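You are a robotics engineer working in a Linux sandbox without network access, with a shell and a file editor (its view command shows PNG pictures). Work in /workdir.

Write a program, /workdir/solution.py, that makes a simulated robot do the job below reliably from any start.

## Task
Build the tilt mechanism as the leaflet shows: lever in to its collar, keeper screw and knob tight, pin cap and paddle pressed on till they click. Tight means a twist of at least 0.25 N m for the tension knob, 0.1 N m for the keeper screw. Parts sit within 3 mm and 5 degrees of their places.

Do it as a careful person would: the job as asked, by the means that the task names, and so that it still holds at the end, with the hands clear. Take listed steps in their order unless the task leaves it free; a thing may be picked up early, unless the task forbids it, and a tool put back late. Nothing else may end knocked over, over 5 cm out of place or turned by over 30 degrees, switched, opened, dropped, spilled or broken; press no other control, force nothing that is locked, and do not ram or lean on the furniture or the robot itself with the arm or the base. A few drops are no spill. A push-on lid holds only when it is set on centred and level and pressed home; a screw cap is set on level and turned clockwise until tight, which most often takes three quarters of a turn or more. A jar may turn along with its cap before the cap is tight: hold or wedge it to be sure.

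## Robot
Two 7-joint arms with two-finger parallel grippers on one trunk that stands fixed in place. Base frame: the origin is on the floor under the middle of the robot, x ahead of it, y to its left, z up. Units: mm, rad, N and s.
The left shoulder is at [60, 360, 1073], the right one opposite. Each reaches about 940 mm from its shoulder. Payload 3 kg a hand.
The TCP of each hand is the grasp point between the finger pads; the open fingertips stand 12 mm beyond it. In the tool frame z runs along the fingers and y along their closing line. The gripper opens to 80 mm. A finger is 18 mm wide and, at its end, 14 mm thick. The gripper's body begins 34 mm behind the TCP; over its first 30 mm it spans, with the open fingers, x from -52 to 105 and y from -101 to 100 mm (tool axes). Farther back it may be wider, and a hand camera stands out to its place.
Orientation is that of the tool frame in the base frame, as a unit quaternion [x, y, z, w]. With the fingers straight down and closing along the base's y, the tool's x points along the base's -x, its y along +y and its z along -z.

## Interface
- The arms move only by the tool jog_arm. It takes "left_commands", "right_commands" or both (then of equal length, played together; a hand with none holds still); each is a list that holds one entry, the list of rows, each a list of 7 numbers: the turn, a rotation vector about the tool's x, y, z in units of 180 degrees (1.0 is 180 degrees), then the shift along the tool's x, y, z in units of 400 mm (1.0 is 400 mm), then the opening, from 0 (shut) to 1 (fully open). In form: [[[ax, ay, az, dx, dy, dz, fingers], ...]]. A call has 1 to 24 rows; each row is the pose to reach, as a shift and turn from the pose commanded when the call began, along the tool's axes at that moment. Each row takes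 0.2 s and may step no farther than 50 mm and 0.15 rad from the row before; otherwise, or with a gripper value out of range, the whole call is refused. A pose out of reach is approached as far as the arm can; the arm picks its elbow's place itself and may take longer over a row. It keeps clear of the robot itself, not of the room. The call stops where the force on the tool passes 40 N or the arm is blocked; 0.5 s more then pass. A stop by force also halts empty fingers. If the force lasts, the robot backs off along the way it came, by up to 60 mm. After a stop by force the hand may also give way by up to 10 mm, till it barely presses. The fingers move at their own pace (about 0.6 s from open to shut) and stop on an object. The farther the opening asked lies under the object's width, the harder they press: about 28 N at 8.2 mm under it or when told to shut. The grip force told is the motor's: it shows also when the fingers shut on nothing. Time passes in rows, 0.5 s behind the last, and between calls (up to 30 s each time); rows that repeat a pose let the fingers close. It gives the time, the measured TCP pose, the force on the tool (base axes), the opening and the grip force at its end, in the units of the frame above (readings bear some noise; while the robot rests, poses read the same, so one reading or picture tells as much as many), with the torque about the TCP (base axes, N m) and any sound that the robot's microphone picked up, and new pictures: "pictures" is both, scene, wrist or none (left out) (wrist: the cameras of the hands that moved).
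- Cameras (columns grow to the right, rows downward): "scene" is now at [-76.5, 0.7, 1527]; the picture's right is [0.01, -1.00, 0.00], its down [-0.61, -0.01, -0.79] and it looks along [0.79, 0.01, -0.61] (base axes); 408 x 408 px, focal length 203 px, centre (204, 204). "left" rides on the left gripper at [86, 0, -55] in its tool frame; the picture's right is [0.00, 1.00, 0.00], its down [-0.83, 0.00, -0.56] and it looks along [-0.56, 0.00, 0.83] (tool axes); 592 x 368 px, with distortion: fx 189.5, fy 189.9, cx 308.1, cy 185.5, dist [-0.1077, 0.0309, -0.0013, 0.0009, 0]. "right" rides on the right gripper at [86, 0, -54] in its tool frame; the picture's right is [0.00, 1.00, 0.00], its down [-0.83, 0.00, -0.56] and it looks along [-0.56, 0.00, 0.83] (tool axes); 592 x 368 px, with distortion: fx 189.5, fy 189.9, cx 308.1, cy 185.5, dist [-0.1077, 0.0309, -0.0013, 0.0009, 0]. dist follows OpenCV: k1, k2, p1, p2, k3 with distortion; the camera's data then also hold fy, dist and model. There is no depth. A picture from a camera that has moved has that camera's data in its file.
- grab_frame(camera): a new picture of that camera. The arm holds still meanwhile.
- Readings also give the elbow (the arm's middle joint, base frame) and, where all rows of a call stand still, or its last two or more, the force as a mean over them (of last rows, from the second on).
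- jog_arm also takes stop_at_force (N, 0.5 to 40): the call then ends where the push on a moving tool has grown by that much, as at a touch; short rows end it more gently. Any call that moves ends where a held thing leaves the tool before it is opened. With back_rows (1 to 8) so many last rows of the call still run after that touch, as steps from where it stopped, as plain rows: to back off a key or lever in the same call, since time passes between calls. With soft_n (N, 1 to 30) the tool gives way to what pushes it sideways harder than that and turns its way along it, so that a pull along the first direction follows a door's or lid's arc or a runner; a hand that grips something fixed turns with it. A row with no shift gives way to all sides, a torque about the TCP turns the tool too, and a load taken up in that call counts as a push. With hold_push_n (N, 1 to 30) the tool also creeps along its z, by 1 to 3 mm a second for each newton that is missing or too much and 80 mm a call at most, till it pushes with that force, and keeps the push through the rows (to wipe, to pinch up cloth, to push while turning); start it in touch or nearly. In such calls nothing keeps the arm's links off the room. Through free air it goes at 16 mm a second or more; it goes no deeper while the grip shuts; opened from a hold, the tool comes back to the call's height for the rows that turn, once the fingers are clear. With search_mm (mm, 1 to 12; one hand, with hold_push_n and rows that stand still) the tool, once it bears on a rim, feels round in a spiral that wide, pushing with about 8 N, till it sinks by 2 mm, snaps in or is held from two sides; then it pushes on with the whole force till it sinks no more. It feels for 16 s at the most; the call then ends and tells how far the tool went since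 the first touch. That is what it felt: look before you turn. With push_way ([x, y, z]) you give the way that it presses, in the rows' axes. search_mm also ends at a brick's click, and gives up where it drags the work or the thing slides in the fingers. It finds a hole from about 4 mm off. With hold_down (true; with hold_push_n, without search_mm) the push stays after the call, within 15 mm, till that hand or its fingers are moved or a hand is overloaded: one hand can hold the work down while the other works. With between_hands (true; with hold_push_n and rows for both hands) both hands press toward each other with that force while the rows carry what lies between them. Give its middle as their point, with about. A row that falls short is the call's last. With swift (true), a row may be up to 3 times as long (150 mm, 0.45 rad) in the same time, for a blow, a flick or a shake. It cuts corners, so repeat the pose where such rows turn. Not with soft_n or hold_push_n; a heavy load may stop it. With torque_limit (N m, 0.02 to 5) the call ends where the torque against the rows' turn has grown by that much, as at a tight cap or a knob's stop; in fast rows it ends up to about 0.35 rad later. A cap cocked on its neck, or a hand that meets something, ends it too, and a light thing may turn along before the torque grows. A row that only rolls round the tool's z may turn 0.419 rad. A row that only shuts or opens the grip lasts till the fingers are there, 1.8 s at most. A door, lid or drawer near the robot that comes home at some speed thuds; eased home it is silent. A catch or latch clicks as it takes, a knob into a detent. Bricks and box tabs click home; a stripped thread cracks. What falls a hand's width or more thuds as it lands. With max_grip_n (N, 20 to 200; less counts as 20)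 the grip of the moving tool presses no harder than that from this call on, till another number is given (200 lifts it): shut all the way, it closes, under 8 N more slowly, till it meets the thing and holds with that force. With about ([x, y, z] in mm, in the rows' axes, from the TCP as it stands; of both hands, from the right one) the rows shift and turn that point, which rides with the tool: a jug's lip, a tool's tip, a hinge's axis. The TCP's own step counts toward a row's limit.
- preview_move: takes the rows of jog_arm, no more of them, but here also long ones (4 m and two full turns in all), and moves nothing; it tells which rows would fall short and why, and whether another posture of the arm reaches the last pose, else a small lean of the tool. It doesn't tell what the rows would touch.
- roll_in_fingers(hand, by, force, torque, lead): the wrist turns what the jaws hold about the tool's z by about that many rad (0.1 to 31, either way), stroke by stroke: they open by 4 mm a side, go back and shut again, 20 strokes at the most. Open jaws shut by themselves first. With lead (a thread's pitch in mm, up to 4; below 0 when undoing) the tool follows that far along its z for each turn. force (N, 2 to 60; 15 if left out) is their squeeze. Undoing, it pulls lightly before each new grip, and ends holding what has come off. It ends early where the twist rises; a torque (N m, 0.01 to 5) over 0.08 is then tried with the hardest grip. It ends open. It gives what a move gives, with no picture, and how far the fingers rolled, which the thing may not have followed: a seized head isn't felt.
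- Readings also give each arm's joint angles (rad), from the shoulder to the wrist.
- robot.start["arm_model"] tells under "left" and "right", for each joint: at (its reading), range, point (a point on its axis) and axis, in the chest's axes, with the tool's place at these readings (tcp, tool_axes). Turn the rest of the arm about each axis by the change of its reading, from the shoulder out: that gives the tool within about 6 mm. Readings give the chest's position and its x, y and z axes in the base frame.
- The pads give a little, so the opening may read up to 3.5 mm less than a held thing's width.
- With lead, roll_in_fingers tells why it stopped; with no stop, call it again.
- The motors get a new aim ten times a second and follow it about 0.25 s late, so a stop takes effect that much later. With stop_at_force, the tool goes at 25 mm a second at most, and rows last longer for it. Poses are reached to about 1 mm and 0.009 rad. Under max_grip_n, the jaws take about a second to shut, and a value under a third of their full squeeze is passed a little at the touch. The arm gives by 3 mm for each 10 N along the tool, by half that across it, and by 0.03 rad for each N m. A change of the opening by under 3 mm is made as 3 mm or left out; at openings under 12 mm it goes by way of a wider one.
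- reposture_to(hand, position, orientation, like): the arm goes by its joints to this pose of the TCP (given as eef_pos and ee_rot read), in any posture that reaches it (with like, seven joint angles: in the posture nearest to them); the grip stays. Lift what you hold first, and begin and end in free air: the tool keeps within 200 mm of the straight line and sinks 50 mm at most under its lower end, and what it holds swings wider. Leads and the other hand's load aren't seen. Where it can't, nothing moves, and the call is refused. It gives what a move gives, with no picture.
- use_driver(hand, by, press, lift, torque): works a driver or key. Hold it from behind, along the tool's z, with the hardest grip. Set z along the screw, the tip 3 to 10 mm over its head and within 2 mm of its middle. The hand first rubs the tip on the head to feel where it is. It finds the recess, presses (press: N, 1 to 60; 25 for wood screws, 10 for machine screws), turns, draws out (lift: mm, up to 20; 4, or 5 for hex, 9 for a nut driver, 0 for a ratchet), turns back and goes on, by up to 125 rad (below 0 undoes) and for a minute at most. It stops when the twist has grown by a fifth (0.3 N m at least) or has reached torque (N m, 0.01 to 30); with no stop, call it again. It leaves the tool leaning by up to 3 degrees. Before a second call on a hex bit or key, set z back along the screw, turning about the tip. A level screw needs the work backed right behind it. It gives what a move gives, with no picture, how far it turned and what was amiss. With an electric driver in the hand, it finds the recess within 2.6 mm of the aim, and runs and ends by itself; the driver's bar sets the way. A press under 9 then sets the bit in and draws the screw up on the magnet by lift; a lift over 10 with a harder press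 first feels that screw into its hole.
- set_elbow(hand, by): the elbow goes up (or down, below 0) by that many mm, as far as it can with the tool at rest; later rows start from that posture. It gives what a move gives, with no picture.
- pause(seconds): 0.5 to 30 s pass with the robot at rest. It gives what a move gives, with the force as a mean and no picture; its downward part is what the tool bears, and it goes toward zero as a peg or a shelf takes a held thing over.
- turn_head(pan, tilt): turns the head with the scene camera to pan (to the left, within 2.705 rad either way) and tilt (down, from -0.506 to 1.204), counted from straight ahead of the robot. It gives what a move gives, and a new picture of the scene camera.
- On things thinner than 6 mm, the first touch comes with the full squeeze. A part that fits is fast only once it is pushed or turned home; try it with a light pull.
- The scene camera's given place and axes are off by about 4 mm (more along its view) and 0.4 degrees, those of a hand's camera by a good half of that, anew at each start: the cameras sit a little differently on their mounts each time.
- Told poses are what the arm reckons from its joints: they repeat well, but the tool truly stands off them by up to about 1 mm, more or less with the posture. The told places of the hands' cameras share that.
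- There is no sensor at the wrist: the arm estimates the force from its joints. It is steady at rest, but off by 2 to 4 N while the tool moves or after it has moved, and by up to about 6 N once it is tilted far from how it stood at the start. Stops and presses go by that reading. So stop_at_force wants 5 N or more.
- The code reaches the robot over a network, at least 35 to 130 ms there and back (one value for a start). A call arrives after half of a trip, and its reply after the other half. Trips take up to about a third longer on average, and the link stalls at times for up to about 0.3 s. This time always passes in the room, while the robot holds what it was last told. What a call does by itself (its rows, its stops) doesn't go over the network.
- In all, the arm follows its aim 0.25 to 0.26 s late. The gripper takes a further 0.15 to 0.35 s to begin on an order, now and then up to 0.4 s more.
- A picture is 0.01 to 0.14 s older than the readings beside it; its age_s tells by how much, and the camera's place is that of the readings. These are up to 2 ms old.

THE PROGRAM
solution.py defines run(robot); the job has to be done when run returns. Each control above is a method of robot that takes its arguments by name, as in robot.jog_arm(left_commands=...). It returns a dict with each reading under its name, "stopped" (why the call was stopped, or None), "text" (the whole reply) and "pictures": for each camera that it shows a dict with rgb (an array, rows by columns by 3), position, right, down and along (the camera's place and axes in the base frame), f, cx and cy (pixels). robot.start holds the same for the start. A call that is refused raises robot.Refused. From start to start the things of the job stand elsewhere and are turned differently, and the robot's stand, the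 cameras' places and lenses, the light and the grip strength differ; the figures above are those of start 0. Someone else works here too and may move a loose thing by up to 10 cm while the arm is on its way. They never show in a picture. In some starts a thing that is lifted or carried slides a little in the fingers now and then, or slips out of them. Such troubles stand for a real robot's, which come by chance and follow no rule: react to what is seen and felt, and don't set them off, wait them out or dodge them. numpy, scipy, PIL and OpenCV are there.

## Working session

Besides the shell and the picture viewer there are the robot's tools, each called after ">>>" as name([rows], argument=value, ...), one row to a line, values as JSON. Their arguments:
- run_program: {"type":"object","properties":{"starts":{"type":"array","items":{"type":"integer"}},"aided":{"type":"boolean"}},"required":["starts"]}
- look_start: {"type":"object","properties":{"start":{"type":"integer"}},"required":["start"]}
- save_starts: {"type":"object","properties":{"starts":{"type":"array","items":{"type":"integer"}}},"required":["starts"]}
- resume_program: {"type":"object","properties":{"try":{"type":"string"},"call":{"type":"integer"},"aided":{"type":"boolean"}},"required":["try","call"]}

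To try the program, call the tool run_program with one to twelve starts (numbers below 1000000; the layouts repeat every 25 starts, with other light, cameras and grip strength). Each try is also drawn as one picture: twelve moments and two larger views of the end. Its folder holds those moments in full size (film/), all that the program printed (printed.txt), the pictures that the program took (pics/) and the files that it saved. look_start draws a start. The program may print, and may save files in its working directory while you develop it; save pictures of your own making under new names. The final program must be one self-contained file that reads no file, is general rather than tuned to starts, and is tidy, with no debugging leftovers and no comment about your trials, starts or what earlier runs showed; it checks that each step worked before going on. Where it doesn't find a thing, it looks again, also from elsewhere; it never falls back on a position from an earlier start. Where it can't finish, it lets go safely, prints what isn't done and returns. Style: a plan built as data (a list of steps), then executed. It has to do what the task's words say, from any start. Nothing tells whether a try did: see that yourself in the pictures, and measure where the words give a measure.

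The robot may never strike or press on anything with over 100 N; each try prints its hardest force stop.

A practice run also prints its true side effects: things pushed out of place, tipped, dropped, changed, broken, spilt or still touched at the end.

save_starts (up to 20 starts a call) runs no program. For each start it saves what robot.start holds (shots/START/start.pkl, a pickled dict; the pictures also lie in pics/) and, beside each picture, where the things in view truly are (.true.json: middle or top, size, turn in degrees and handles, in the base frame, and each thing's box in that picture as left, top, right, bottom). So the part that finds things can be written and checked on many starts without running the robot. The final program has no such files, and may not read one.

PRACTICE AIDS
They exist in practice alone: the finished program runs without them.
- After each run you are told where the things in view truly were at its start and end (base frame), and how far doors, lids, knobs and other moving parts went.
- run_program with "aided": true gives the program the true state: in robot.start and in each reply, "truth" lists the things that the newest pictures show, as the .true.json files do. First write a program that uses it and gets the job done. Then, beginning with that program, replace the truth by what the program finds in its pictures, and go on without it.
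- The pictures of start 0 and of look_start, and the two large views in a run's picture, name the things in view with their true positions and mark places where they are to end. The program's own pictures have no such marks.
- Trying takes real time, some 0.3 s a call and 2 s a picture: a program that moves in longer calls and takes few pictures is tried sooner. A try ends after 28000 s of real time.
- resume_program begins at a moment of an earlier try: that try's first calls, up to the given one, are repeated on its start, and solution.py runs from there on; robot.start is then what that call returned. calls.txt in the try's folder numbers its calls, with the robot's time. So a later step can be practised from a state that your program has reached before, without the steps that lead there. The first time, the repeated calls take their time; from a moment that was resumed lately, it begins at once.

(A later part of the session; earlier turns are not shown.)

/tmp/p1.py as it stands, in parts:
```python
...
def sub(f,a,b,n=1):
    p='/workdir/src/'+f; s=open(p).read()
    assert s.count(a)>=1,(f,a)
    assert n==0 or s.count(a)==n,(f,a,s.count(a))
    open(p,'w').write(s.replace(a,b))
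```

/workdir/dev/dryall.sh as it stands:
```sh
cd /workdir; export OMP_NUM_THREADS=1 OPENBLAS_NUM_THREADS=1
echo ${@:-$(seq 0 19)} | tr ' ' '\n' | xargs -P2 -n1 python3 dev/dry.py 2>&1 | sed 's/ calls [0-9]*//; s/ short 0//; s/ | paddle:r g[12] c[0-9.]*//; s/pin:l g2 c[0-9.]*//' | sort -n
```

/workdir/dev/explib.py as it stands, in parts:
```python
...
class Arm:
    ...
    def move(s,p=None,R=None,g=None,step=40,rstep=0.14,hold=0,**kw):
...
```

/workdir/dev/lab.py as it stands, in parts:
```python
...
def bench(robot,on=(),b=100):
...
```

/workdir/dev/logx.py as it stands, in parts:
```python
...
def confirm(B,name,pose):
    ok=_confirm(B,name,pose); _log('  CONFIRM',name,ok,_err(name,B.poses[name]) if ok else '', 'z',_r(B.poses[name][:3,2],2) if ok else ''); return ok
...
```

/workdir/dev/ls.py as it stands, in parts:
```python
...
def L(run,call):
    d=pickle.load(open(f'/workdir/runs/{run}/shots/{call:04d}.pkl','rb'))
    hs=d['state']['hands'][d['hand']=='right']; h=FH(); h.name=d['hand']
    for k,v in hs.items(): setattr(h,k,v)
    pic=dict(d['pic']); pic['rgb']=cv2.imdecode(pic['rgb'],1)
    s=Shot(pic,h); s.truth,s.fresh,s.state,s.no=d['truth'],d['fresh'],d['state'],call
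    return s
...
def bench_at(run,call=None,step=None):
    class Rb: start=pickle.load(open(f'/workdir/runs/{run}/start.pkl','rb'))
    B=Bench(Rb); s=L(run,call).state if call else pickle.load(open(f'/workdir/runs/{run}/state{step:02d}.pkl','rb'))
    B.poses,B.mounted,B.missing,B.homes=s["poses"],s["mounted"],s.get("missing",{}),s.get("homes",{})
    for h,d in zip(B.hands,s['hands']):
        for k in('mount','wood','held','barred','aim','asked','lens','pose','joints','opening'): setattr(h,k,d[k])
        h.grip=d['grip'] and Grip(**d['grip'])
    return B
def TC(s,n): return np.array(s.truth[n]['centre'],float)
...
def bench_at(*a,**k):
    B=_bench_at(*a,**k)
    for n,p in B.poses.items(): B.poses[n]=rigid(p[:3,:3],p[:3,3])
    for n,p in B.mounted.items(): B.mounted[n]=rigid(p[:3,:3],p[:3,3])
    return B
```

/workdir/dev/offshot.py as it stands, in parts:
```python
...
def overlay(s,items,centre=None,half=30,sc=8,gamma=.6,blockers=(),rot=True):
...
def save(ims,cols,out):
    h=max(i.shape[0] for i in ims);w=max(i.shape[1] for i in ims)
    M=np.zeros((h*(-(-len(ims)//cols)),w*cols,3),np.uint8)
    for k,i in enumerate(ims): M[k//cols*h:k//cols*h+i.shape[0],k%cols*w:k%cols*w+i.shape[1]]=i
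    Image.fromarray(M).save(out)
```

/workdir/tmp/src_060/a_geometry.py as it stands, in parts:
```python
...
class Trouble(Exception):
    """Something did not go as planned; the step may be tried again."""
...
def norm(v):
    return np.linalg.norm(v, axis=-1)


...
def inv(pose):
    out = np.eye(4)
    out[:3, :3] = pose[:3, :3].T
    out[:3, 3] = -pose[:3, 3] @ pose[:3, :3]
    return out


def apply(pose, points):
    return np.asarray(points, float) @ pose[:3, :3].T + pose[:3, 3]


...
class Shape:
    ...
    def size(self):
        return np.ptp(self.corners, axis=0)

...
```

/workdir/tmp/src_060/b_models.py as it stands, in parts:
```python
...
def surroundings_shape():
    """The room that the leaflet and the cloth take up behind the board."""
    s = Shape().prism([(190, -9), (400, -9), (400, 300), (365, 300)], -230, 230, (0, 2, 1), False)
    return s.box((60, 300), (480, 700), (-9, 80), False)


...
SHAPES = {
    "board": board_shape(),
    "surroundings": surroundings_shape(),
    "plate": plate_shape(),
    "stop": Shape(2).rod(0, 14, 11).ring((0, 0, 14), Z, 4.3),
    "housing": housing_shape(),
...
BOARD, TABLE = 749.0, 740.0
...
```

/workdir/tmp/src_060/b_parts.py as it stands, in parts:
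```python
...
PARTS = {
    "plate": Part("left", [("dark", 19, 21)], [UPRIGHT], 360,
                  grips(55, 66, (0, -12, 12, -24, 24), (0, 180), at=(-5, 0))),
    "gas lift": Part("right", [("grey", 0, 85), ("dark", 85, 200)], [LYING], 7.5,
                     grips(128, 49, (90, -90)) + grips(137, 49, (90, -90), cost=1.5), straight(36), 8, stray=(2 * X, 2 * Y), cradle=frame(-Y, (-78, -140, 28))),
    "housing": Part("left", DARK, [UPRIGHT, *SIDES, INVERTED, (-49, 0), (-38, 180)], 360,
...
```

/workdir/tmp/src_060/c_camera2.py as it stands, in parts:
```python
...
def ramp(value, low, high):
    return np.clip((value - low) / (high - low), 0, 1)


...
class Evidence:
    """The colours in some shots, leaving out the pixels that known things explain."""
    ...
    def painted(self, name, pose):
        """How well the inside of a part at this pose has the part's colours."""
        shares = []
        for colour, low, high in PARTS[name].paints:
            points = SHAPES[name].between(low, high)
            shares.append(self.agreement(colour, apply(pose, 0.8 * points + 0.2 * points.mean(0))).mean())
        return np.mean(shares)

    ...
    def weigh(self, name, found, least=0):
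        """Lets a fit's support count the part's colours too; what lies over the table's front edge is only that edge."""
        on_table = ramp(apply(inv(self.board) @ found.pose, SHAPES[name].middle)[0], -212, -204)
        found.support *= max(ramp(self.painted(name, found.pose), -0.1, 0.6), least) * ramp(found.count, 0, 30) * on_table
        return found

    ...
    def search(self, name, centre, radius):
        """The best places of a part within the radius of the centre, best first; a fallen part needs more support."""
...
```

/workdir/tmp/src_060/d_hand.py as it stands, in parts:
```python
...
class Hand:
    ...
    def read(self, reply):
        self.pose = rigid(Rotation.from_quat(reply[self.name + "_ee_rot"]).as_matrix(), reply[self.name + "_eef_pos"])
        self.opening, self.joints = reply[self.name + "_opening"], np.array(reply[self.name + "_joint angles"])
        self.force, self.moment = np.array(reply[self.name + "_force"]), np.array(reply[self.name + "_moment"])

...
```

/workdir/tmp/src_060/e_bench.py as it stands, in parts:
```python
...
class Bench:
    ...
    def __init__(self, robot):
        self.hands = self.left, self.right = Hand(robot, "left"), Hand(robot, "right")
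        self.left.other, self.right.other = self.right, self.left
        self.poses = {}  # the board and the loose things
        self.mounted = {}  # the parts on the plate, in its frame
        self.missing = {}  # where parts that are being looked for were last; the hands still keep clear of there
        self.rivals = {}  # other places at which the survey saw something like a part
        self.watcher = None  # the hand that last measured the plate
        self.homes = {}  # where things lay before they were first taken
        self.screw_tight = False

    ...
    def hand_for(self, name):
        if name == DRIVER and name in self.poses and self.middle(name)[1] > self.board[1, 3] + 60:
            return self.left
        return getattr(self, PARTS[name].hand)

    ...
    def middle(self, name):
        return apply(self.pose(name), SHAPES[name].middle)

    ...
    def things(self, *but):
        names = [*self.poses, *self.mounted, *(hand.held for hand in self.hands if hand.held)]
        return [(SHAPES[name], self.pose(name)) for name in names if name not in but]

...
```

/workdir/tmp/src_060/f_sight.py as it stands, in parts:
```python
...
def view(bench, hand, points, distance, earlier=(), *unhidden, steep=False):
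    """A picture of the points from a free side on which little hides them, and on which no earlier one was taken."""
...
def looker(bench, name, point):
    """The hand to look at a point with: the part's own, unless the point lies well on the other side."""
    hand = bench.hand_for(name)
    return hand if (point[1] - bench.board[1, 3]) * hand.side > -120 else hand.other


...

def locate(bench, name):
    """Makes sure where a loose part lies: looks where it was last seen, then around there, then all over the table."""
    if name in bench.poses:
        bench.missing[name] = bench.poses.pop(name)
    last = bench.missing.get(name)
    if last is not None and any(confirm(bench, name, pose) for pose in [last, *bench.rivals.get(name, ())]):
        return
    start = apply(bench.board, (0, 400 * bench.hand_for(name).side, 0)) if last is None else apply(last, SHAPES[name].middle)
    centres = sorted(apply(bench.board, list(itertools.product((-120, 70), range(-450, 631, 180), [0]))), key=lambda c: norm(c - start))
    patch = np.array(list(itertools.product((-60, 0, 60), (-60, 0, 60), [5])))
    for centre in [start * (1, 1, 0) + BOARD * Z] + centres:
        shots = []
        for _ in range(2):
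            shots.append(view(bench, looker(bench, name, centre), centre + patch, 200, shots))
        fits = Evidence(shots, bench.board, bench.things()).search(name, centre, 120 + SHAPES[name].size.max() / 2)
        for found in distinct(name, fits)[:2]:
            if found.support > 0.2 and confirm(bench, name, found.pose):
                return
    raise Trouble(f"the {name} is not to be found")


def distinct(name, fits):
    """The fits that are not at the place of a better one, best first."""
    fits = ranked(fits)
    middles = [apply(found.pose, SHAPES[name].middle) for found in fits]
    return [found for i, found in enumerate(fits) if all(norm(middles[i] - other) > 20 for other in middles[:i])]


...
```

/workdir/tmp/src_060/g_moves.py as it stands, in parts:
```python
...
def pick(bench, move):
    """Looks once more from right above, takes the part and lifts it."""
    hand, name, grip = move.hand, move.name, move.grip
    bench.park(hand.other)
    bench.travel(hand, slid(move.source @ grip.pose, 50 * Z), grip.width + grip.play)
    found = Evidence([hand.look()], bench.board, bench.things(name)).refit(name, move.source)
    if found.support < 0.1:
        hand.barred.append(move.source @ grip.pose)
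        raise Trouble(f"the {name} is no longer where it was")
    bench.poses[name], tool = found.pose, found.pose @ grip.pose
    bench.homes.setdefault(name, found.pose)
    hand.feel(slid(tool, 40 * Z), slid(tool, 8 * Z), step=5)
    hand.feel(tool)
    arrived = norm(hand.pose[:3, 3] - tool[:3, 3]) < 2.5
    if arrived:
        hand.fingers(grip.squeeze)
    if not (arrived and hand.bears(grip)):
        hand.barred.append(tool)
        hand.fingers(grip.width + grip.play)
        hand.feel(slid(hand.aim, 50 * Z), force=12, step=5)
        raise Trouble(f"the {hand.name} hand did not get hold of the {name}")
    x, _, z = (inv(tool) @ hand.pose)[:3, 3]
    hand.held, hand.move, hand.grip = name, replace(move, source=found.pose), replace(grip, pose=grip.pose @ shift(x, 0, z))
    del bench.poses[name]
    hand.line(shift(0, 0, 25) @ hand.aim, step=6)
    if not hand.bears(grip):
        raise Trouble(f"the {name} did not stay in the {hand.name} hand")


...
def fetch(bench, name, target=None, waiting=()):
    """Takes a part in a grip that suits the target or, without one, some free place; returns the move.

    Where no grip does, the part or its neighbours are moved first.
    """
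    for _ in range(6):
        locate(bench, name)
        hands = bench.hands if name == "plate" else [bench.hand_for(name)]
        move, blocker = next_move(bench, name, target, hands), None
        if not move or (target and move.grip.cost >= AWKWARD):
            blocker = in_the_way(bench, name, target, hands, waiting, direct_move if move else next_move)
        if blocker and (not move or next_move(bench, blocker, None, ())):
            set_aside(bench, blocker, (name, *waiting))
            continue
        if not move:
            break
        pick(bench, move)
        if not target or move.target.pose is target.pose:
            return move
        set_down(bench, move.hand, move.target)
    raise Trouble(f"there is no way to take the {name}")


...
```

```bash
cd /workdir && export OMP_NUM_THREADS=1 && python3 - <<'E'
exec(open('/tmp/p1.py').read())
sub('b_models.py','(365, 300)], -230, 230,','(365, 300)], -340, 340,')
sub('c_camera2.py','''what lies over the table's front edge is only that edge."""
        on_table = ramp(apply(inv(self.board) @ found.pose, SHAPES[name].middle)[0], -212, -204)
        found.support *= max(ramp(self.painted(name, found.pose), -0.1, 0.6), least) * ramp(found.count, 0, 30) * on_table
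''','''at the table's front edge or the leaflet it shows only these."""
        between = np.interp(apply(inv(self.board) @ found.pose, SHAPES[name].middle)[0], (-212, -204, 180, 190), (0, 1, 1, 0))
        found.support *= max(ramp(self.painted(name, found.pose), -0.1, 0.6), least) * ramp(found.count, 0, 30) * between
''')
sub('e_bench.py','''        self.watcher = None ''','''        self.vain = {name: [] for name in PARTS}  # the points at which a part seemed to be but was not to be had
        self.watcher = None ''')
s=open('src/f_sight.py').read()
a=s.index('def locate'); b=s.index('def distinct')
s=s[:a]+'''def likely_poses(bench, name):
    """Yields where a missing part may be: where it was last seen, then around there, then all over the table."""
    last = bench.missing.get(name)
    if last is not None:
        yield from [last, *bench.rivals.get(name, ())]
    start = apply(bench.board, (0, 400 * bench.hand_for(name).side, 0)) if last is None else apply(last, SHAPES[name].middle)
    centres = sorted(apply(bench.board, list(itertools.product((-120, 70), range(-450, 631, 180), [0]))), key=lambda c: norm(c - start))
    patch = np.array(list(itertools.product((-60, 0, 60), (-60, 0, 60), [5])))
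    for centre in [start * (1, 1, 0) + BOARD * Z] + centres:
        shots = []
        for _ in range(2):
            shots.append(view(bench, looker(bench, name, centre), centre + patch, 200, shots))
        fits = Evidence(shots, bench.board, bench.things()).search(name, centre, 120 + SHAPES[name].size.max() / 2)
        yield from (found.pose for found in distinct(name, fits)[:2] if found.support > 0.2)


def locate(bench, name):
    """Makes sure where a loose part lies; a place that has twice been tried in vain comes last."""
    if name in bench.poses:
        bench.missing[name] = bench.poses.pop(name)
    doubtful = []
    for pose in likely_poses(bench, name):
        if sum(norm(apply(pose, SHAPES[name].middle) - point) < 40 for point in bench.vain[name]) > 1:
            doubtful.append(pose)
        elif confirm(bench, name, pose):
            return
    bench.vain[name] = []
    if not (doubtful and confirm(bench, name, doubtful[0])):
        raise Trouble(f"the {name} is not to be found")


'''+s[b:]
open('src/f_sight.py','w').write(s)
sub('g_moves.py','''        hand.barred.append(move.source @ grip.pose)
''','''        hand.barred.append(move.source @ grip.pose)
        bench.vain[name].append(bench.middle(name))
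''')
sub('g_moves.py','''    raise Trouble(f"there is no way to take the {name}")''','''    bench.vain[name].append(bench.middle(name))
    raise Trouble(f"there is no way to take the {name}")''')
E
sh dev/build.sh dev/logx.py; python3 dev/sv.py 060_start92 058_start67 2>&1 | tail; ls runs | grep -E "start(17|42|67)"
```

```text
060_start92 []
Traceback (most recent call last):
  File "/workdir/dev/sv.py", line 4, in <module>
    B=bench_at(R,step=1); cs=[c for c in calls(R) if c<=19]
  File "<string>", line 26, in bench_at
  File "<string>", line 15, in bench_at
  File "<string>", line 15, in Rb
FileNotFoundError: [Errno 2] No such file or directory: '/workdir/runs/058_start67/start.pkl'
029_start17
032_start17
048_start42
059_start67
```

```bash
cd /workdir && export OMP_NUM_THREADS=1 && (sh dev/dryall.sh > /tmp/dry_new.txt 2>&1 &) ; grep -n -E "screw|TROUBLE" runs/060_start84/log.txt | grep -v -E "STROKE|screwdriver|drive_screw" | cut -c1-200 | sed -n 1,70p
```

```text
39:  20   19.0   SEARCH screw 0.31 err[3.3, 3.6, 3.8] tilt 76 | 0.25 err[95.8, 61.6, 3.8] tilt 76 | 0.20 err[-16.2, 656.1, 3.8] tilt 76 cpu 3.2
41:  20   19.0   SEARCH screw 0.31 err[3.3, 3.6, 3.8] tilt 76 | 0.25 err[94.8, 61.1, 3.8] tilt 76 | 0.22 err[-67.7, 630.1, -5.2] tilt 76 cpu 2.8
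540: 335  675.4 PRINT screw the tension knob on tight
541: 335  675.4 ==== STEP 10 screw_on_knob cpu 72
544: 338  680.0 l LOOK screw_on_knob>bring>fetch>locate>confirm>confirm>views>view
546: 340  683.0 l LOOK screw_on_knob>bring>fetch>locate>confirm>confirm>views>view
552: 344  692.1 l LOOK screw_on_knob>bring>fetch>locate>confirm>confirm>views>view
557: 345  698.6 l jog_ {left: 3} p [786.4, 461.1, 839.2] z [-0.0, 0.0, -1.0] F [0.3, -1.0, -0.2] op 64.6 q [-0.4, 0.9, 0.4, 1.4, -0.4, 0.9, -2.1]   screw_on_knob>bring>fetch>pick>pick>travel>fingers
558: 346  702.7 l jog_ {left: 17} p [787.5, 462.6, 830.9] z [0.0, -0.0, -1.0] F [0.4, -1.3, -0.7] op 64.6 q [-0.1, 0.9, -0.0, 1.4, 0.0, 0.9, 0.0]   screw_on_knob>bring>fetch>pick>pick>travel>follow
559: 347  702.7 l LOOK screw_on_knob>bring>fetch>pick>pick
561: 348  705.2 l jog_ {left: 9, saf: 6} p [787.9, 463.2, 788.7] z [0.0, -0.0, -1.0] F [-0.6, 0.2, 2.0] op 64.6 q [-0.1, 1.0, -0.0, 1.3, 0.0, 0.8, -0.0]   screw_on_knob>bring>fetch>pick>pick>feel
562: 349  706.6 l jog_ {left: 4, saf: 6} p [787.7, 463.0, 781.0] z [0.0, -0.0, -1.0] F [-1.0, -0.2, -0.1] op 64.6 q [-0.1, 1.0, -0.0, 1.3, 0.0, 0.8, -0.0]   screw_on_knob>bring>fetch>pick>pick>feel
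563: 350  708.2 l jog_ {left: 3} p [787.6, 463.0, 780.9] z [0.0, -0.01, -1.0] F [-1.0, -0.1, 0.0] op 54.3 q [-0.1, 1.0, -0.0, 1.3, 0.0, 0.8, -0.0]   screw_on_knob>bring>fetch>pick>pick>fingers
564: 351  709.8 l jog_ {left: 5} p [787.6, 463.4, 805.8] z [0.0, -0.01, -1.0] F [-0.5, -0.9, -1.3] op 54.3 q [-0.1, 0.9, -0.0, 1.4, 0.0, 0.9, -0.0]   screw_on_knob>bring>fetch>pick>pick
565: 352  713.3 l jog_ {left: 13} p [771.4, 150.9, 864.8] z [-0.0, 0.0, -1.0] F [-1.4, 0.8, 0.0] op 54.3 q [0.2, 0.8, 0.1, 1.3, -0.1, 1.0, -0.0]   screw_on_knob>bring>approach>travel>follow
566: 353  716.2 l jog_ {left: 2, saf: np.float64(12.128716084761797)} p [769.3, 93.3, 870.3] z [-0.0, 0.0, -1.0] F [0.1, -0.3, -0.7] op 54.3 q [0.3, 0.9, 0.1, 1.2, -0.1, 1.0, -0.0]   screw_on_knob>bri
567: 354  716.2 l LOOK screw_on_knob>insert>insert>take_aim
574: 355  717.2 l jog_ {left: 1, saf: 6} p [769.6, 92.3, 870.3] z [-0.0, 0.0, -1.0] F [0.3, -0.3, -0.2] op 54.3 q [0.3, 0.9, 0.1, 1.2, -0.1, 1.0, -0.0]   screw_on_knob>insert>insert>feel
575: 356  719.4 l jog_ {left: 7, saf: 6} p [769.5, 92.7, 858.4] z [-0.0, 0.0, -1.0] F [0.0, 0.1, 0.2] op 54.3 q [0.3, 0.9, 0.1, 1.2, -0.1, 1.0, -0.0] STOP:stopped in row 7 (left hand): the force on th
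577: 357  785.2 l roll {hand: left, by: 20, force: 30, torque: 0.4, lead: 1.5} p [769.4, 92.4, 854.5] z [0.02, 0.0, -1.0] F [0.1, -0.8, 0.3] op 69.3 q [-0.0, 1.0, 0.6, 1.2, -0.6, 1.1, -3.3]  ['fingers
578: 358  852.2 l roll {hand: left, by: 20, force: 30, torque: 0.4, lead: 1.5} p [769.2, 92.6, 852.3] z [0.01, 0.01, -1.0] F [-0.5, 0.2, 0.4] op 69.3 q [-0.0, 1.0, 0.6, 1.2, -0.6, 1.1, -3.3]  ['finger
579: 359  879.1 l roll {hand: left, by: 20, force: 30, torque: 0.4, lead: 1.5} p [769.4, 91.9, 852.5] z [0.02, 0.0, -1.0] F [0.6, -0.1, 0.9] op 69.0 q [0.1, 1.0, 0.4, 1.2, -0.4, 1.0, -2.3] STOP:the tw
580: 360  880.5 l jog_ {left: 3} p [769.4, 91.9, 852.5] z [0.02, 0.0, -1.0] F [0.7, -0.2, 1.0] op 63.0 q [0.1, 1.0, 0.4, 1.2, -0.4, 1.0, -2.3]   screw_on_knob>fingers
581: 361  882.9 l jog_ {left: 9, saf: 12} p [769.3, 92.5, 897.3] z [0.02, 0.0, -1.0] F [0.5, -0.7, 0.9] op 63.0 q [0.1, 0.9, 0.5, 1.2, -0.4, 1.1, -2.4]   screw_on_knob>feel
582: 362  885.0 l jog_ {left: 6} p [767.9, 91.2, 908.5] z [0.0, -0.0, -1.0] F [-0.4, 0.8, -0.3] op 63.0 q [0.1, 0.9, 0.3, 1.2, -0.3, 1.1, -1.6]   screw_on_knob>check_seat>check_seat>views>view>travel>
583: 363  886.6 l jog_ {left: 3} p [767.9, 91.0, 908.6] z [0.0, -0.0, -1.0] F [-0.2, 0.8, -0.3] op 80.0 q [0.1, 0.9, 0.3, 1.2, -0.3, 1.1, -1.6]   screw_on_knob>check_seat>check_seat>views>view>travel>
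584: 364  886.6 l LOOK screw_on_knob>check_seat>check_seat>views>view
674: 414  995.2 PRINT set the keeper screw in its hole
675: 414  995.2 ==== STEP 13 set_screw screw cpu 82
678: 417 1001.4 r LOOK set_screw>mount>bring>fetch>locate>confirm>confirm>views>view
681: 420 1007.6 r LOOK set_screw>mount>bring>fetch>locate>confirm>confirm>views>view
684: 423 1013.8 r LOOK set_screw>mount>bring>fetch>locate>confirm>confirm>views>view
685: 423 1013.8   EXAM screw sup 0.31 n 0 err[-0.7, -0.4, 0.2] tilt 76
686: 423 1013.8   SEARCH screw 0.33 err[-1.6, 0.2, 0.2] tilt 76 | 0.10 err[22.9, -13.8, -5.2] tilt 76 | 0.01 err[-12.1, 22.7, 3.8] tilt 76 cpu 2.1
687: 423 1013.8   CONFIRM screw True err[-1.6, 0.2, 0.2] tilt 76 z [0.49, 0.84, 0.24]
688: 423 1013.8   PICK screw right grip 0 w 10 lean 0 cost 4.9 to [623.6, 71.0, 795.6]
689: 424 1018.2 r jog_ {right: 3} p [607.4, -452.0, 805.7] z [-0.0, 0.0, -1.0] F [1.1, 0.0, -0.6] op 21.8 q [0.2, 0.5, -0.3, 2.2, 0.3, 0.5, 1.4]   set_screw>mount>bring>fetch>pick>pick>travel>fingers
690: 425 1020.0 r jog_ {right: 6} p [620.2, -380.3, 850.1] z [0.0, -0.0, -1.0] F [1.1, 0.2, -1.7] op 21.8 q [0.4, 0.4, -0.4, 2.2, 0.3, 0.6, 1.9]   set_screw>mount>bring>fetch>pick>pick>travel>follow
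691: 426 1022.1 r jog_ {right: 2, saf: np.float64(12.424289296456307)} p [619.9, -380.0, 812.5] z [0.0, 0.0, -1.0] F [0.0, -0.9, -1.6] op 21.8 q [0.3, 0.5, -0.4, 2.2, 0.3, 0.5, 1.8]   set_screw>mount>
692: 427 1022.1 r LOOK set_screw>mount>bring>fetch>pick>pick
693: 428 1024.9 r jog_ {right: 10, saf: 6} p [621.5, -379.8, 771.0] z [0.0, 0.0, -1.0] F [0.8, 0.4, -0.7] op 21.8 q [0.3, 0.6, -0.3, 2.1, 0.4, 0.5, 1.8]   set_screw>mount>bring>fetch>pick>pick>feel
694: 429 1026.5 r jog_ {right: 5, saf: 6} p [621.3, -379.2, 763.0] z [0.0, 0.0, -1.0] F [1.6, 0.6, -0.9] op 21.8 q [0.3, 0.6, -0.3, 2.1, 0.4, 0.4, 1.8]   set_screw>mount>bring>fetch>pick>pick>feel
695: 430 1028.2 r jog_ {right: 3} p [621.2, -379.3, 763.0] z [0.0, 0.0, -1.0] F [1.6, 0.5, -0.9] op 9.4 q [0.3, 0.6, -0.3, 2.1, 0.4, 0.4, 1.8]   set_screw>mount>bring>fetch>pick>pick>fingers
696: 431 1029.8 r jog_ {right: 5} p [620.5, -379.1, 788.1] z [0.0, 0.0, -1.0] F [0.1, 0.2, 0.2] op 9.4 q [0.3, 0.6, -0.3, 2.1, 0.4, 0.5, 1.8]   set_screw>mount>bring>fetch>pick>pick
697: 432 1031.8 r jog_ {right: 1, saf: np.float64(11.21)} p [620.4, -378.9, 805.1] z [0.0, 0.0, -1.0] F [1.4, -0.2, -1.2] op 9.4 q [0.3, 0.5, -0.3, 2.2, 0.3, 0.5, 1.8]   set_screw>mount>bring>approach
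698: 433 1037.2 r jog_ {right: 24} p [619.6, -192.5, 875.8] z [0.52, 0.05, -0.85] F [0.7, -0.4, -3.1] op 9.4 q [0.7, 0.4, -0.5, 2.4, -0.3, -0.2, 0.5]   set_screw>mount>bring>approach>travel>follow
699: 434 1042.7 r jog_ {right: 24} p [617.4, 33.4, 875.4] z [0.93, 0.09, -0.35] F [2.5, -1.6, -4.5] op 9.4 q [1.8, 1.6, -1.4, 2.1, -0.4, -0.4, -0.8]   set_screw>mount>bring>approach>travel>follow
700: 435 1044.0 r jog_ {right: 4} p [616.7, 71.0, 875.5] z [0.97, 0.09, -0.24] F [2.1, -0.7, -2.5] op 9.4 q [1.9, 1.7, -1.4, 2.0, -0.5, -0.3, -0.9]   set_screw>mount>bring>approach>travel>follow
701: 436 1046.3 r jog_ {right: 3, saf: np.float64(13.33741309998896)} p [616.8, 69.8, 833.4] z [0.97, 0.09, -0.24] F [2.6, -0.4, -5.0] op 9.4 q [1.9, 1.7, -1.3, 2.0, 0.1, -0.3, -1.4]   set_screw>mount
702: 437 1046.3 r LOOK set_screw>mount>insert>insert>take_aim
703: 437 1046.3   LOAD screw moved [-0.0, 0.0, -0.7] err[2.2, -4.1, -1.1] tilt 1
705: 438 1047.5 r jog_ {right: 1, saf: 6} p [616.9, 69.8, 833.7] z [0.97, 0.09, -0.24] F [3.0, -0.3, -4.5] op 9.4 q [1.9, 1.7, -1.3, 2.0, 0.1, -0.3, -1.4]   set_screw>mount>insert>insert>feel
706: 439 1050.2 r jog_ {right: 17, saf: 6} p [617.0, 70.2, 829.2] z [0.97, 0.09, -0.24] F [3.3, 0.2, -3.8] op 9.4 q [1.9, 1.7, -1.2, 2.0, 0.3, -0.3, -1.6] STOP:stopped in row 11 (right hand): the forc
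707: 440 1051.0 r jog_ {right: 1} p [616.8, 70.0, 832.4] z [0.97, 0.09, -0.24] F [2.9, 0.4, -4.4] op 9.4 q [1.9, 1.7, -1.2, 2.0, 0.2, -0.3, -1.6]   set_screw>mount>insert>insert
708: 441 1054.1 r jog_ {right: 17, saf: 6} p [616.7, 69.8, 829.2] z [0.97, 0.09, -0.24] F [1.6, 1.1, -4.5] op 9.4 q [1.9, 1.7, -1.2, 2.0, 0.3, -0.3, -1.6] STOP:stopped in row 12 (right hand): the forc
709: 442 1054.9 r jog_ {right: 1} p [617.1, 70.1, 832.6] z [0.97, 0.09, -0.24] F [1.9, 0.9, -4.8] op 9.4 q [1.8, 1.7, -1.2, 2.0, 0.3, -0.3, -1.6]   set_screw>mount>insert>insert
710: 443 1058.1 r jog_ {right: 18, saf: 6} p [617.1, 70.7, 829.0] z [0.97, 0.09, -0.24] F [1.1, 0.6, -3.4] op 9.4 q [1.8, 1.7, -1.2, 2.0, 0.3, -0.3, -1.6] STOP:stopped in row 13 (right hand): the forc
711: 444 1058.9 r jog_ {right: 1} p [617.2, 70.6, 832.3] z [0.97, 0.09, -0.24] F [1.3, 0.4, -4.2] op 9.4 q [1.8, 1.7, -1.2, 2.0, 0.3, -0.3, -1.6]   set_screw>mount>insert>insert
712: 445 1062.2 r jog_ {right: 18, saf: 6} p [617.4, 69.4, 829.2] z [0.97, 0.09, -0.24] F [1.6, 0.3, -3.5] op 9.4 q [1.8, 1.7, -1.2, 2.0, 0.3, -0.3, -1.6] STOP:stopped in row 13 (right hand): the forc
713: 446 1063.0 r jog_ {right: 1} p [617.2, 69.4, 833.0] z [0.97, 0.09, -0.24] F [2.0, 0.7, -3.8] op 9.4 q [1.8, 1.7, -1.2, 2.0, 0.3, -0.3, -1.6]   set_screw>mount>insert>insert
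714: 447 1066.2 r jog_ {right: 18, saf: 6} p [618.4, 70.0, 829.2] z [0.97, 0.09, -0.24] F [2.6, 0.7, -3.4] op 9.4 q [1.8, 1.7, -1.2, 2.0, 0.3, -0.3, -1.6] STOP:stopped in row 13 (right hand): the forc
715: 448 1067.0 r jog_ {right: 1} p [617.3, 70.0, 833.0] z [0.97, 0.09, -0.24] F [1.9, 0.0, -4.2] op 9.4 q [1.8, 1.7, -1.2, 2.0, 0.3, -0.3, -1.6]   set_screw>mount>insert>insert
716: 449 1070.5 r jog_ {right: 19, saf: 6} p [616.3, 70.8, 829.2] z [0.97, 0.09, -0.24] F [2.5, 0.6, -3.9] op 9.4 q [1.9, 1.7, -1.2, 2.0, 0.3, -0.3, -1.6] STOP:stopped in row 14 (right hand): the forc
717: 450 1071.3 r jog_ {right: 1} p [616.3, 70.8, 833.1] z [0.97, 0.09, -0.24] F [2.9, 0.8, -4.6] op 9.4 q [1.9, 1.7, -1.2, 2.0, 0.3, -0.3, -1.6]   set_screw>mount>insert>insert
718: 451 1074.9 r jog_ {right: 20, saf: 6} p [618.6, 71.5, 829.2] z [0.97, 0.09, -0.24] F [1.3, 1.1, -3.7] op 9.4 q [1.8, 1.7, -1.2, 2.0, 0.3, -0.3, -1.6] STOP:stopped in row 15 (right hand): the forc
719: 452 1075.7 r jog_ {right: 1} p [618.5, 71.2, 832.5] z [0.97, 0.09, -0.24] F [1.9, 0.5, -4.6] op 9.4 q [1.8, 1.7, -1.2, 2.0, 0.3, -0.3, -1.6]   set_screw>mount>insert>insert
720: 453 1079.5 r jog_ {right: 21, saf: 6} p [615.0, 69.4, 828.9] z [0.97, 0.09, -0.24] F [1.7, 0.2, -4.5] op 9.4 q [1.9, 1.7, -1.2, 2.0, 0.3, -0.3, -1.6] STOP:stopped in row 16 (right hand): the forc
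721: 454 1080.3 r jog_ {right: 1} p [616.1, 69.7, 833.1] z [0.97, 0.09, -0.24] F [1.2, 0.0, -5.7] op 9.4 q [1.9, 1.7, -1.2, 2.0, 0.3, -0.3, -1.6]   set_screw>mount>insert>insert
722: 455 1083.7 r jog_ {right: 19, saf: 6} p [617.3, 69.1, 829.2] z [0.97, 0.09, -0.24] F [1.0, -0.6, -4.4] op 9.4 q [1.8, 1.7, -1.2, 2.0, 0.3, -0.3, -1.6] STOP:stopped in row 14 (right hand): the for
723: 456 1084.5 r jog_ {right: 1} p [617.5, 68.8, 832.3] z [0.97, 0.09, -0.24] F [1.9, -0.3, -4.9] op 9.4 q [1.8, 1.7, -1.2, 2.0, 0.3, -0.3, -1.6]   set_screw>mount>insert>insert
```

```bash
cd /workdir && grep -n -E "TIP|TROUBLE|LOAD screwd|FIT hand_over|PICK screwd" runs/060_start88/log.txt | cut -c1-200; grep -n "STOP" runs/060_start85/log.txt | grep -v "saf" | cut -c1-260; sed -n '/^def insert/,/^def screw_on_knob/p' src/h_steps.py
```

```text
650: 406  947.5   PICK screwdriver right grip 0 w 33 lean 21 cost 0.5 to [680.0, -130.0, 920.0]
663: 416  962.8   LOAD screwdriver moved [-0.1, -1.5, 1.6] err[0.4, 1.8, -2.6] tilt 33
667: 419  968.3   FIT hand_over screwdriver shots [416, 419] sup 0.38 n 223 moved [-0.2, -0.3, 0.4] turned [0.0, 0.1, -0.1] err[0.5, 1.9, -2.2] tilt 33
679: 430  995.1   TIP [-2.0, 0.8, 186.4] op 28.5
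691: 441 1016.9   TIP [4.0, -0.5, 176.7] op 29.0
770: 501 1183.0 TROUBLE the screwdriver does not sit straight in the left hand drive_screw>take_driver
810: 524 1237.0   PICK screwdriver left grip 2 w 33 lean 27 cost 0.1 to [680.0, -130.0, 920.0]
824: 535 1259.3   LOAD screwdriver moved [-0.0, -0.1, 0.1] err[4.4, -3.4, 3.2] tilt 90
828: 538 1265.5   FIT hand_over screwdriver shots [535, 538] sup 0.21 n 162 moved [0.6, 0.1, -0.1] turned [0.1, 0.2, -0.3] err[4.1, -3.9, 3.4] tilt 90
840: 548 1285.3   LOAD screwdriver moved [0.2, 0.7, -0.7] err[2.9, -3.0, 2.9] tilt 90
843: 550 1288.8   FIT hand_over screwdriver shots [548, 550] sup 0.35 n 226 moved [0.7, 0.5, -0.7] turned [0.3, -0.0, 0.0] err[3.1, -1.9, 2.3] tilt 90
869: 575 1333.2   TIP [-4.5, 7.5, 180.6] op 31.4
878: 583 1344.8   TIP [-4.2, 7.0, 180.5] op 31.4
887: 591 1356.4   TIP [-3.8, 6.8, 180.9] op 31.4
934: 625 1436.7   LOAD screwdriver moved [0.0, -0.4, 1.6] err[3.9, 0.2, -0.1] tilt 90
937: 627 1441.1   FIT hand_over screwdriver shots [625, 627] sup 0.51 n 217 moved [0.8, -1.1, -0.3] turned [0.3, -0.2, 0.2] err[5.3, -2.1, -0.7] tilt 90
948: 636 1461.5   LOAD screwdriver moved [-0.0, -0.1, 1.0] err[4.0, -3.3, 5.8] tilt 91
603: 385  926.9 l roll {hand: left, by: 20, force: 30, torque: 0.4, lead: 1.5} p [766.7, 43.5, 852.8] z [0.01, 0.0, -1.0] F [1.2, 0.2, -0.6] op 69.1 q [0.2, 1.0, 0.4, 1.1, -0.4, 1.1, -2.3] STOP:the twist at the wrist rose to the torque asked for ['fingers roll
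850: 555 1311.0 l jog_ {left: 21, hold_push_n: 10, torque_limit: 0.3} p [622.3, 20.4, 993.2] z [-0.02, 0.02, -1.0] F [-0.5, -0.1, -1.0] M -0.03 op 28.8 q [0.0, 0.5, 0.6, 1.7, -0.3, 1.1, -2.4] STOP:stopped in row 11 (left hand): the torque grew by the amount as
874: 573 1352.7 l jog_ {left: 23, hold_push_n: 10, torque_limit: 0.3} p [620.1, 23.3, 992.1] z [0.02, -0.0, -1.0] F [0.8, -0.5, 0.2] M -0.12 op 28.8 q [0.4, 0.4, 0.1, 1.8, -0.1, 1.0, 1.1] STOP:stopped in row 6 (left hand): the force on the tool passed its limi
934: 620 1482.1 l jog_ {left: 23, hold_push_n: 10, torque_limit: 0.3} p [621.3, 20.5, 991.4] z [0.0, 0.0, -1.0] F [0.8, -0.1, -0.9] M 0.04 op 28.8 q [0.3, 0.4, 0.3, 1.7, -0.1, 1.0, 0.3] STOP:stopped in row 20 (left hand): the torque grew by the amount asked; t
def insert(bench, hand, spin):
    """Slides the load into its seat by feel; where it bears on something, tries a little to the sides."""
    name, part = hand.held, PARTS[hand.held]
    take_aim(bench, hand)
    seat, way = bench.seat(name), np.array(part.way, float)
    at = lambda point: seat @ shift(point) @ spin @ hand.grip.pose
    hand.feel(at(way[0]))
    depth = way[0, 2]
    for count, nudge in enumerate(NUDGES):
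        ahead = [(*way[np.abs(way[:, 2] - depth).argmin(), :2], depth), *way[way[:, 2] < depth], way[-1] - 3 * Z]
        hand.feel(*(at(point + nudge[:2] @ part.stray) for point in ahead), force=part.push if count else 6, step=part.pace)
        if not hand.bears(hand.grip):
            raise Trouble(f"the {name} has left the fingers")
        depth = (inv(seat) @ bench.pose(name))[2, 3]
        if depth - way[-1, 2] <= part.home + count * part.give:
            bench.mounted[name] = inv(bench.poses["plate"]) @ seat @ shift(way[-1])
            return
        hand.line(shift(4 * seat[:3, 2]) @ hand.aim, step=4)
        depth += 4
    hand.feel(shift((way[0, 2] - depth) * seat[:3, 2]) @ hand.aim, force=20, step=4)
    raise Trouble(f"the {name} does not go in")


def mount(bench, name):
    hand = bench.hand_for(name)
    if name not in bench.mounted:
        insert(bench, hand, bring(bench, name))
        let_go(hand)
    check_seat(bench, hand, name)


def set_screw(bench, name):
    mount(bench, name)
    check_seat(bench, bench.right, "keeper")


def touch(bench, hand, spot):
    """Sets the shut fingertips against a spot whose z points out of it; returns the force read before the touch."""
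    pitches = [(pitch, spin) for pitch in (-28, -40, -55, 40, 55) for spin in range(0, 360, 15)]
    tips = [turn(Z, spin) @ turn(Y, pitch) @ DOWN @ shift(9.2 * np.sign(pitch), 0, -12.4) for pitch, spin in pitches]
    ways = [[spot @ shift(0, 0, out) @ tip for out in (4, 10, 20)] for tip in tips]
    best, _ = bench.rate(hand, ways, 0, bench.cloud(hand), [abs(pitch) / 15 for pitch, _ in pitches], 0)
    if best is None:
        raise Trouble(f"the {hand.name} hand has no room to press")
    bench.travel(hand, ways[best][-1], 0)
    hand.feel(ways[best][0], step=4)
    idle = hand.force
    if not hand.feel(spot @ shift(0, 0, -8) @ tips[best], force=5, step=1):
        raise Trouble(f"the {hand.name} hand felt nothing to press on")
    return idle


def clicked(bench):
    return any("snap" in sound or "click" in sound for hand in bench.hands for sound in hand.sounds)


def squeeze(bench, idles):
    """Presses with both hands across the plate, equally hard and harder step by step, till it clicks; then eases off."""
    left, right = bench.hands
    ways = [-hand.side * bench.poses["plate"][:3, 1] for hand in bench.hands]
    forces, out = (PRESSES[:5], 0) if right.held else (PRESSES, 12)
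    for force in forces:
        goals = [shift(way * np.clip((force + (hand.force - idle) @ way) / 2.4, 0, 6)) @ hand.aim
                 for hand, way, idle in zip(bench.hands, ways, idles)]
        reply = left.rows([blend(left.aim, goals[0], 0.5), goals[0]], partner=[blend(right.aim, goals[1], 0.5), goals[1]])
        if clicked(bench) or reply["stopped"]:
            break
    eased = [[shift(share * ((hand.pose - hand.aim)[:3, 3] - out * way)) @ hand.aim for share in np.linspace(0, 1, 9)[1:]]
             for hand, way in zip(bench.hands, ways)]
    left.rows(eased[0], partner=eased[1])


def press_on(bench, name):
    """The right hand pushes a part on till it clicks, while the left one holds against it."""
    left, right = bench.hands
    if name == "paddle" and name not in bench.mounted:
        bench.mounted["lever"] = check_seat(bench, right, "lever")
    spin = None if name in bench.mounted else bring(bench, name)
    if spin is not None:
        left.sounds, right.sounds = [], []
    if not clicked(bench):
        idle = touch(bench, left, bench.poses["plate"] @ BACKINGS[name])
        if spin is not None:
            own = right.force
            insert(bench, right, spin)
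            if name == "cap" and not clicked(bench):  # let go too early, it may spring off
                squeeze(bench, (idle, own))
            let_go(right)
            if not clicked(bench) and seated(bench, name, [right.look()]) is None:
                left.feel(shift(15 * bench.poses["plate"][:3, 1]) @ left.aim, force=15, step=5)
                check_seat(bench, right, name)
                idle = touch(bench, left, bench.poses["plate"] @ BACKINGS[name])
        if not clicked(bench):
            squeeze(bench, (idle, touch(bench, right, bench.pose(name) @ shift(0, 0, SHAPES[name].size[2] + 2))))
        left.feel(shift(15 * bench.poses["plate"][:3, 1]) @ left.aim, force=15, step=5)
    check_seat(bench, right, name)
    if not clicked(bench):
        raise Trouble(f"the {name} has not clicked")


def screw_on_knob(bench):
```

```bash
cd /workdir && sed -n '755,775p' runs/060_start88/log.txt | cut -c1-230; sed -n '866,876p' runs/060_start85/log.txt | cut -c1-330; cat > /tmp/a.py <<'E'
exec(open('/workdir/dev/ls.py').read())
R='060_start84'
ims=[]
for c in (423,427,437):
    s=L(R,c); B=bench_at(R,c); p=B.pose('screw') if c!=423 else B.missing['screw']
    ims.append(overlay(s,[(SHAPES['screw'],p)],TC(s,'screw'),half=30,sc=7))
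save(ims,3,'/tmp/o.png')
E
OMP_NUM_THREADS=1 python3 /tmp/a.py
```

```text
 490 1150.7 l LOOK drive_screw>turn_down>stroke>stroke>take_aim
 490 1150.7   FIT fit_plate plate shots [490] sup 0.64 n 631 moved [-0.8, -0.9, -1.0] turned [0.0, -0.0, 0.0] err[0.5, 1.1, -1.0] dyaw 0.6 tilt 0
 491 1152.7 l jog_ {left: 12, saf: 5} p [624.8, 22.7, 993.0] z [0.02, 0.02, -1.0] F [0.7, 2.0, 0.8] op 28.6 q [0.5, 0.4, 0.1, 1.7, -0.1, 1.0, 1.4] STOP:stopped in row 7 (left hand): the force on the tool changed by as much as was 
 492 1153.9 l jog_ {left: 3, hold_push_n: 10} p [625.0, 22.5, 992.9] z [0.02, 0.02, -1.0] F [-0.1, 2.7, 9.7] M -0.10 op 28.6 q [0.5, 0.4, 0.1, 1.7, -0.1, 1.0, 1.4]   drive_screw>turn_down>stroke>stroke
 493 1159.0 l jog_ {left: 23, hold_push_n: 10, torque_limit: 0.3} p [625.0, 21.1, 992.6] z [0.02, -0.02, -1.0] F [-0.5, 3.1, 8.9] M -0.09 op 28.6 q [0.3, 0.4, 0.3, 1.7, -0.1, 1.0, -0.2]   drive_screw>turn_down>stroke>stroke
 494 1164.2 l jog_ {left: 23, hold_push_n: 10, torque_limit: 0.3} p [624.5, 21.6, 992.3] z [-0.02, -0.02, -1.0] F [-0.9, 2.2, 9.7] M -0.15 op 28.6 q [0.1, 0.5, 0.6, 1.7, -0.3, 1.1, -1.7]   drive_screw>turn_down>stroke>stroke
 495 1169.2 l jog_ {left: 22, hold_push_n: 10, torque_limit: 0.3} p [624.8, 22.4, 992.2] z [-0.02, 0.01, -1.0] F [-2.2, 2.3, 9.0] M -0.06 op 28.6 q [-0.1, 0.6, 0.8, 1.7, -0.4, 1.1, -3.2]   drive_screw>turn_down>stroke>stroke
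 496 1169.2 l LOOK drive_screw>turn_down>stroke>stroke>take_aim
 496 1169.2   FIT fit_plate plate shots [496] sup 0.65 n 474 moved [0.5, 0.6, -1.6] turned [-0.0, 0.0, -0.0] err[1.0, 1.7, -1.6] dyaw 0.6 tilt 0
 497 1170.6 l jog_ {left: 4} p [624.8, 21.9, 1001.8] z [-0.02, 0.02, -1.0] F [0.8, 1.8, -1.7] op 28.6 q [-0.1, 0.5, 0.8, 1.7, -0.4, 1.1, -3.2]   drive_screw>turn_down>stroke>stroke>rise
 497 1170.6   STROKE height 4.3 False stray [-0.4, -0.2] screw [625.0, 22.0, 806.0] 55.0 op 28.6
 498 1175.0 l jog_ {left: 10, saf: np.float64(12.821345656376076)} p [657.7, 88.7, 1015.1] z [-0.0, 0.01, -1.0] F [-0.2, 0.8, -2.5] op 28.6 q [-0.1, 0.4, 0.6, 1.7, -0.3, 1.1, -2.1]   drive_screw>take_driver>true_up>approach>travel
 499 1180.2 l jog_ {left: 23} p [729.0, 230.6, 950.2] z [0.03, -0.0, -1.0] F [0.0, 1.7, 0.4] op 21.0 q [0.1, 0.5, 0.1, 1.7, -0.1, 0.9, 0.1]   drive_screw>take_driver>true_up>approach>travel>follow
 500 1181.4 l jog_ {left: 24, saf: 5} p [729.1, 230.4, 950.3] z [0.03, -0.0, -1.0] F [0.3, 2.6, 0.0] op 19.4 q [0.1, 0.5, 0.1, 1.7, -0.1, 0.9, 0.1] STOP:stopped in row 3 (left hand): the force on the tool changed by as much as was
 501 1183.0 l jog_ {left: 5} p [728.4, 230.8, 995.5] z [0.03, -0.0, -1.0] F [1.0, -0.1, -3.1] op 19.4 q [0.1, 0.5, 0.1, 1.6, -0.1, 1.0, 0.1]   drive_screw>take_driver>true_up>sight_tip
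 501 1183.0 TROUBLE the screwdriver does not sit straight in the left hand drive_screw>take_driver
 501 1183.0 PRINT   trouble: the screwdriver does not sit straight in the left hand
 501 1183.0 PRINT tighten the keeper screw
 501 1183.0 ==== STEP -1 resume cpu 59
 502 1184.8 l jog_ {left: 6} p [728.4, 230.6, 995.1] z [0.03, -0.0, -1.0] F [1.1, -0.1, -3.3] op 19.4 q [0.1, 0.5, 0.1, 1.6, -0.1, 1.0, 0.1]   resume>recover>pinches
 503 1188.1 l jog_ {left: 13} p [694.9, 220.1, 994.0] z [0.0, -0.0, -1.0] F [1.6, 4.0, -1.9] op 19.4 q [0.3, 0.4, -0.1, 1.8, 0.0, 1.0, 1.8]   resume>recover>lay_driver>travel>follow
 567 1341.9   FIT fit_plate plate shots [567] sup 0.66 n 489 moved [1.0, 0.6, -1.4] turned [-0.0, -0.0, -0.1] err[0.7, -0.9, -1.3] dyaw 0.0 tilt 0
 568 1343.4 l jog_ {left: 4} p [621.2, 21.6, 1000.9] z [-0.0, 0.02, -1.0] F [0.7, 0.0, -2.7] op 28.8 q [-0.1, 0.5, 0.8, 1.7, -0.4, 1.1, -3.2]   drive_screw>turn_down>stroke>stroke>rise
 568 1343.4   STROKE height 0.7 False stray [-0.2, -1.8] screw [621.0, 23.0, 807.0] -122.0 op 28.8
 569 1347.4 l jog_ {left: 17, swift: True} p [620.0, 21.9, 1001.0] z [0.01, -0.0, -1.0] F [0.5, -0.2, -1.3] op 28.8 q [0.5, 0.4, 0.1, 1.7, -0.0, 1.0, 1.3]   drive_screw>turn_down>stroke>stroke
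 570 1347.4 l LOOK drive_screw>turn_down>stroke>stroke>take_aim
 570 1347.4   FIT fit_plate plate shots [570] sup 0.63 n 639 moved [-0.9, -0.5, -1.1] turned [0.0, 0.0, 0.1] err[-0.2, -1.4, -1.0] dyaw 0.1 tilt 0
 571 1349.9 l jog_ {left: 12, saf: 5} p [619.4, 23.3, 993.2] z [0.02, -0.0, -1.0] F [1.0, 0.3, -0.4] op 28.8 q [0.5, 0.4, 0.1, 1.8, -0.0, 1.0, 1.4] STOP:stopped in row 9 (left hand): the force on the tool changed by as much as was asked; the commanded pose now lies on the row's line, as far along as the tool got  drive_screw>tur
 572 1351.1 l jog_ {left: 3, hold_push_n: 10} p [619.5, 23.1, 993.1] z [0.02, -0.0, -1.0] F [-0.3, 1.0, 10.1] M -0.20 op 28.8 q [0.5, 0.4, 0.1, 1.8, -0.0, 1.0, 1.4]   drive_screw>turn_down>stroke>stroke
 573 1352.7 l jog_ {left: 23, hold_push_n: 10, torque_limit: 0.3} p [620.1, 23.3, 992.1] z [0.02, -0.0, -1.0] F [0.8, -0.5, 0.2] M -0.12 op 28.8 q [0.4, 0.4, 0.1, 1.8, -0.1, 1.0, 1.1] STOP:stopped in row 6 (left hand): the force on the tool passed its limit at 40 N (the readings are from after the stop); the commanded pose is no
 574 1355.0 l jog_ {left: 9, hold_push_n: 10} p [621.2, 23.5, 992.2] z [0.01, -0.01, -1.0] F [0.3, 1.0, 8.3] M 0.03 op 28.8 q [0.4, 0.4, 0.1, 1.7, -0.1, 1.0, 0.9]   drive_screw>turn_down>stroke>stroke
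 575 1360.2 l jog_ {left: 23, hold_push_n: 10, torque_limit: 0.3} p [622.7, 22.2, 992.1] z [-0.01, -0.01, -1.0] F [-0.5, 0.4, 10.1] M -0.05 op 28.8 q [0.2, 0.4, 0.4, 1.7, -0.2, 1.0, -0.7]   drive_screw>turn_down>stroke>stroke
```

View /tmp/o.png

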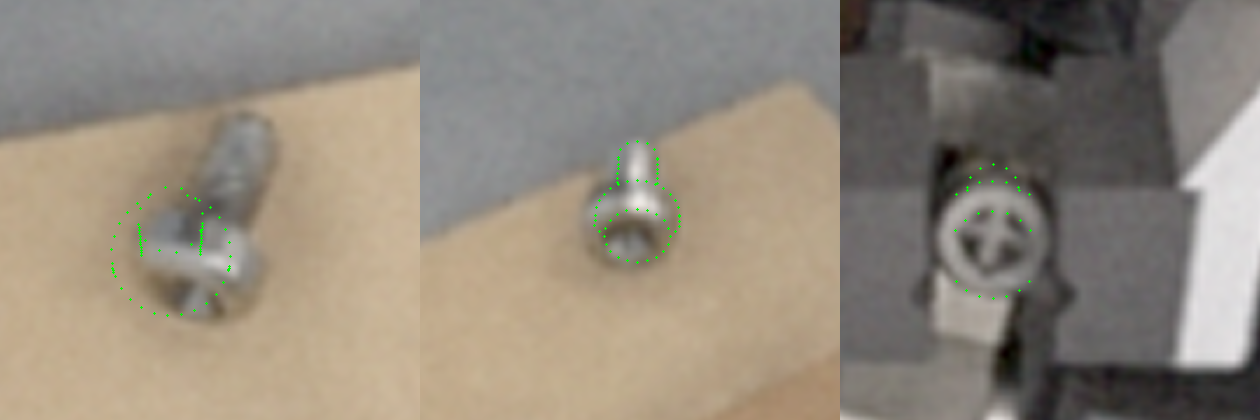

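```bash
cd /workdir && sleep 420; cat /tmp/dry_new.txt | cut -c1-220; pgrep -f dry.py | wc -l
```

```text
0 sim 1295 pics 124 cpu 40 housing:l g11 c2.7 | screw:r g999 c6.1
1 sim 1259 pics 124 cpu 38  | screw:r g999 c5.9
2 sim 1227 pics 119 cpu 41 cap:r g0 c8.1 | cap:r g5 c5.8
3 sim 1266 pics 121 cpu 39 paddle:r g2 c1.8
4 sim 1324 pics 130 cpu 44 stop:l g3 c2.5 | screw:r g7 c11.7
5 sim 1338 pics 128 cpu 43 plate:l g3 c0.8 |  | screw:r g999 c7.3
6 sim 1268 pics 123 cpu 39 
7 sim 1295 pics 129 cpu 42 short 1 paddle:r g2 c1.5
8 sim 1275 pics 125 cpu 40 paddle:r g2 c1.6
9 sim 1263 pics 123 cpu 37 paddle:r g2 c1.5
10 sim 1371 pics 130 cpu 50  | screw:r g999 c5.5
11 sim 1345 pics 123 cpu 46 plate:l g2 c0.6
12 sim 1314 pics 128 cpu 49 stop:l g30 c9.0 |  | screw:r g999 c8.2
13 sim 1248 pics 119 cpu 40 plate:l g3 c1.0 | 
14 sim 1252 pics 123 cpu 35 
15 sim 1314 pics 130 cpu 43  | keeper:r g5 c3.6 | screw:r g999 c6.3
16 sim 1219 pics 115 cpu 33 
17 sim 1291 pics 124 cpu 41  | screw:r g1 c6.7
18 sim 1325 pics 132 cpu 40 screw:r g999 c5.0
19 sim 1237 pics 119 cpu 33 paddle:r g2 c1.6
0
```

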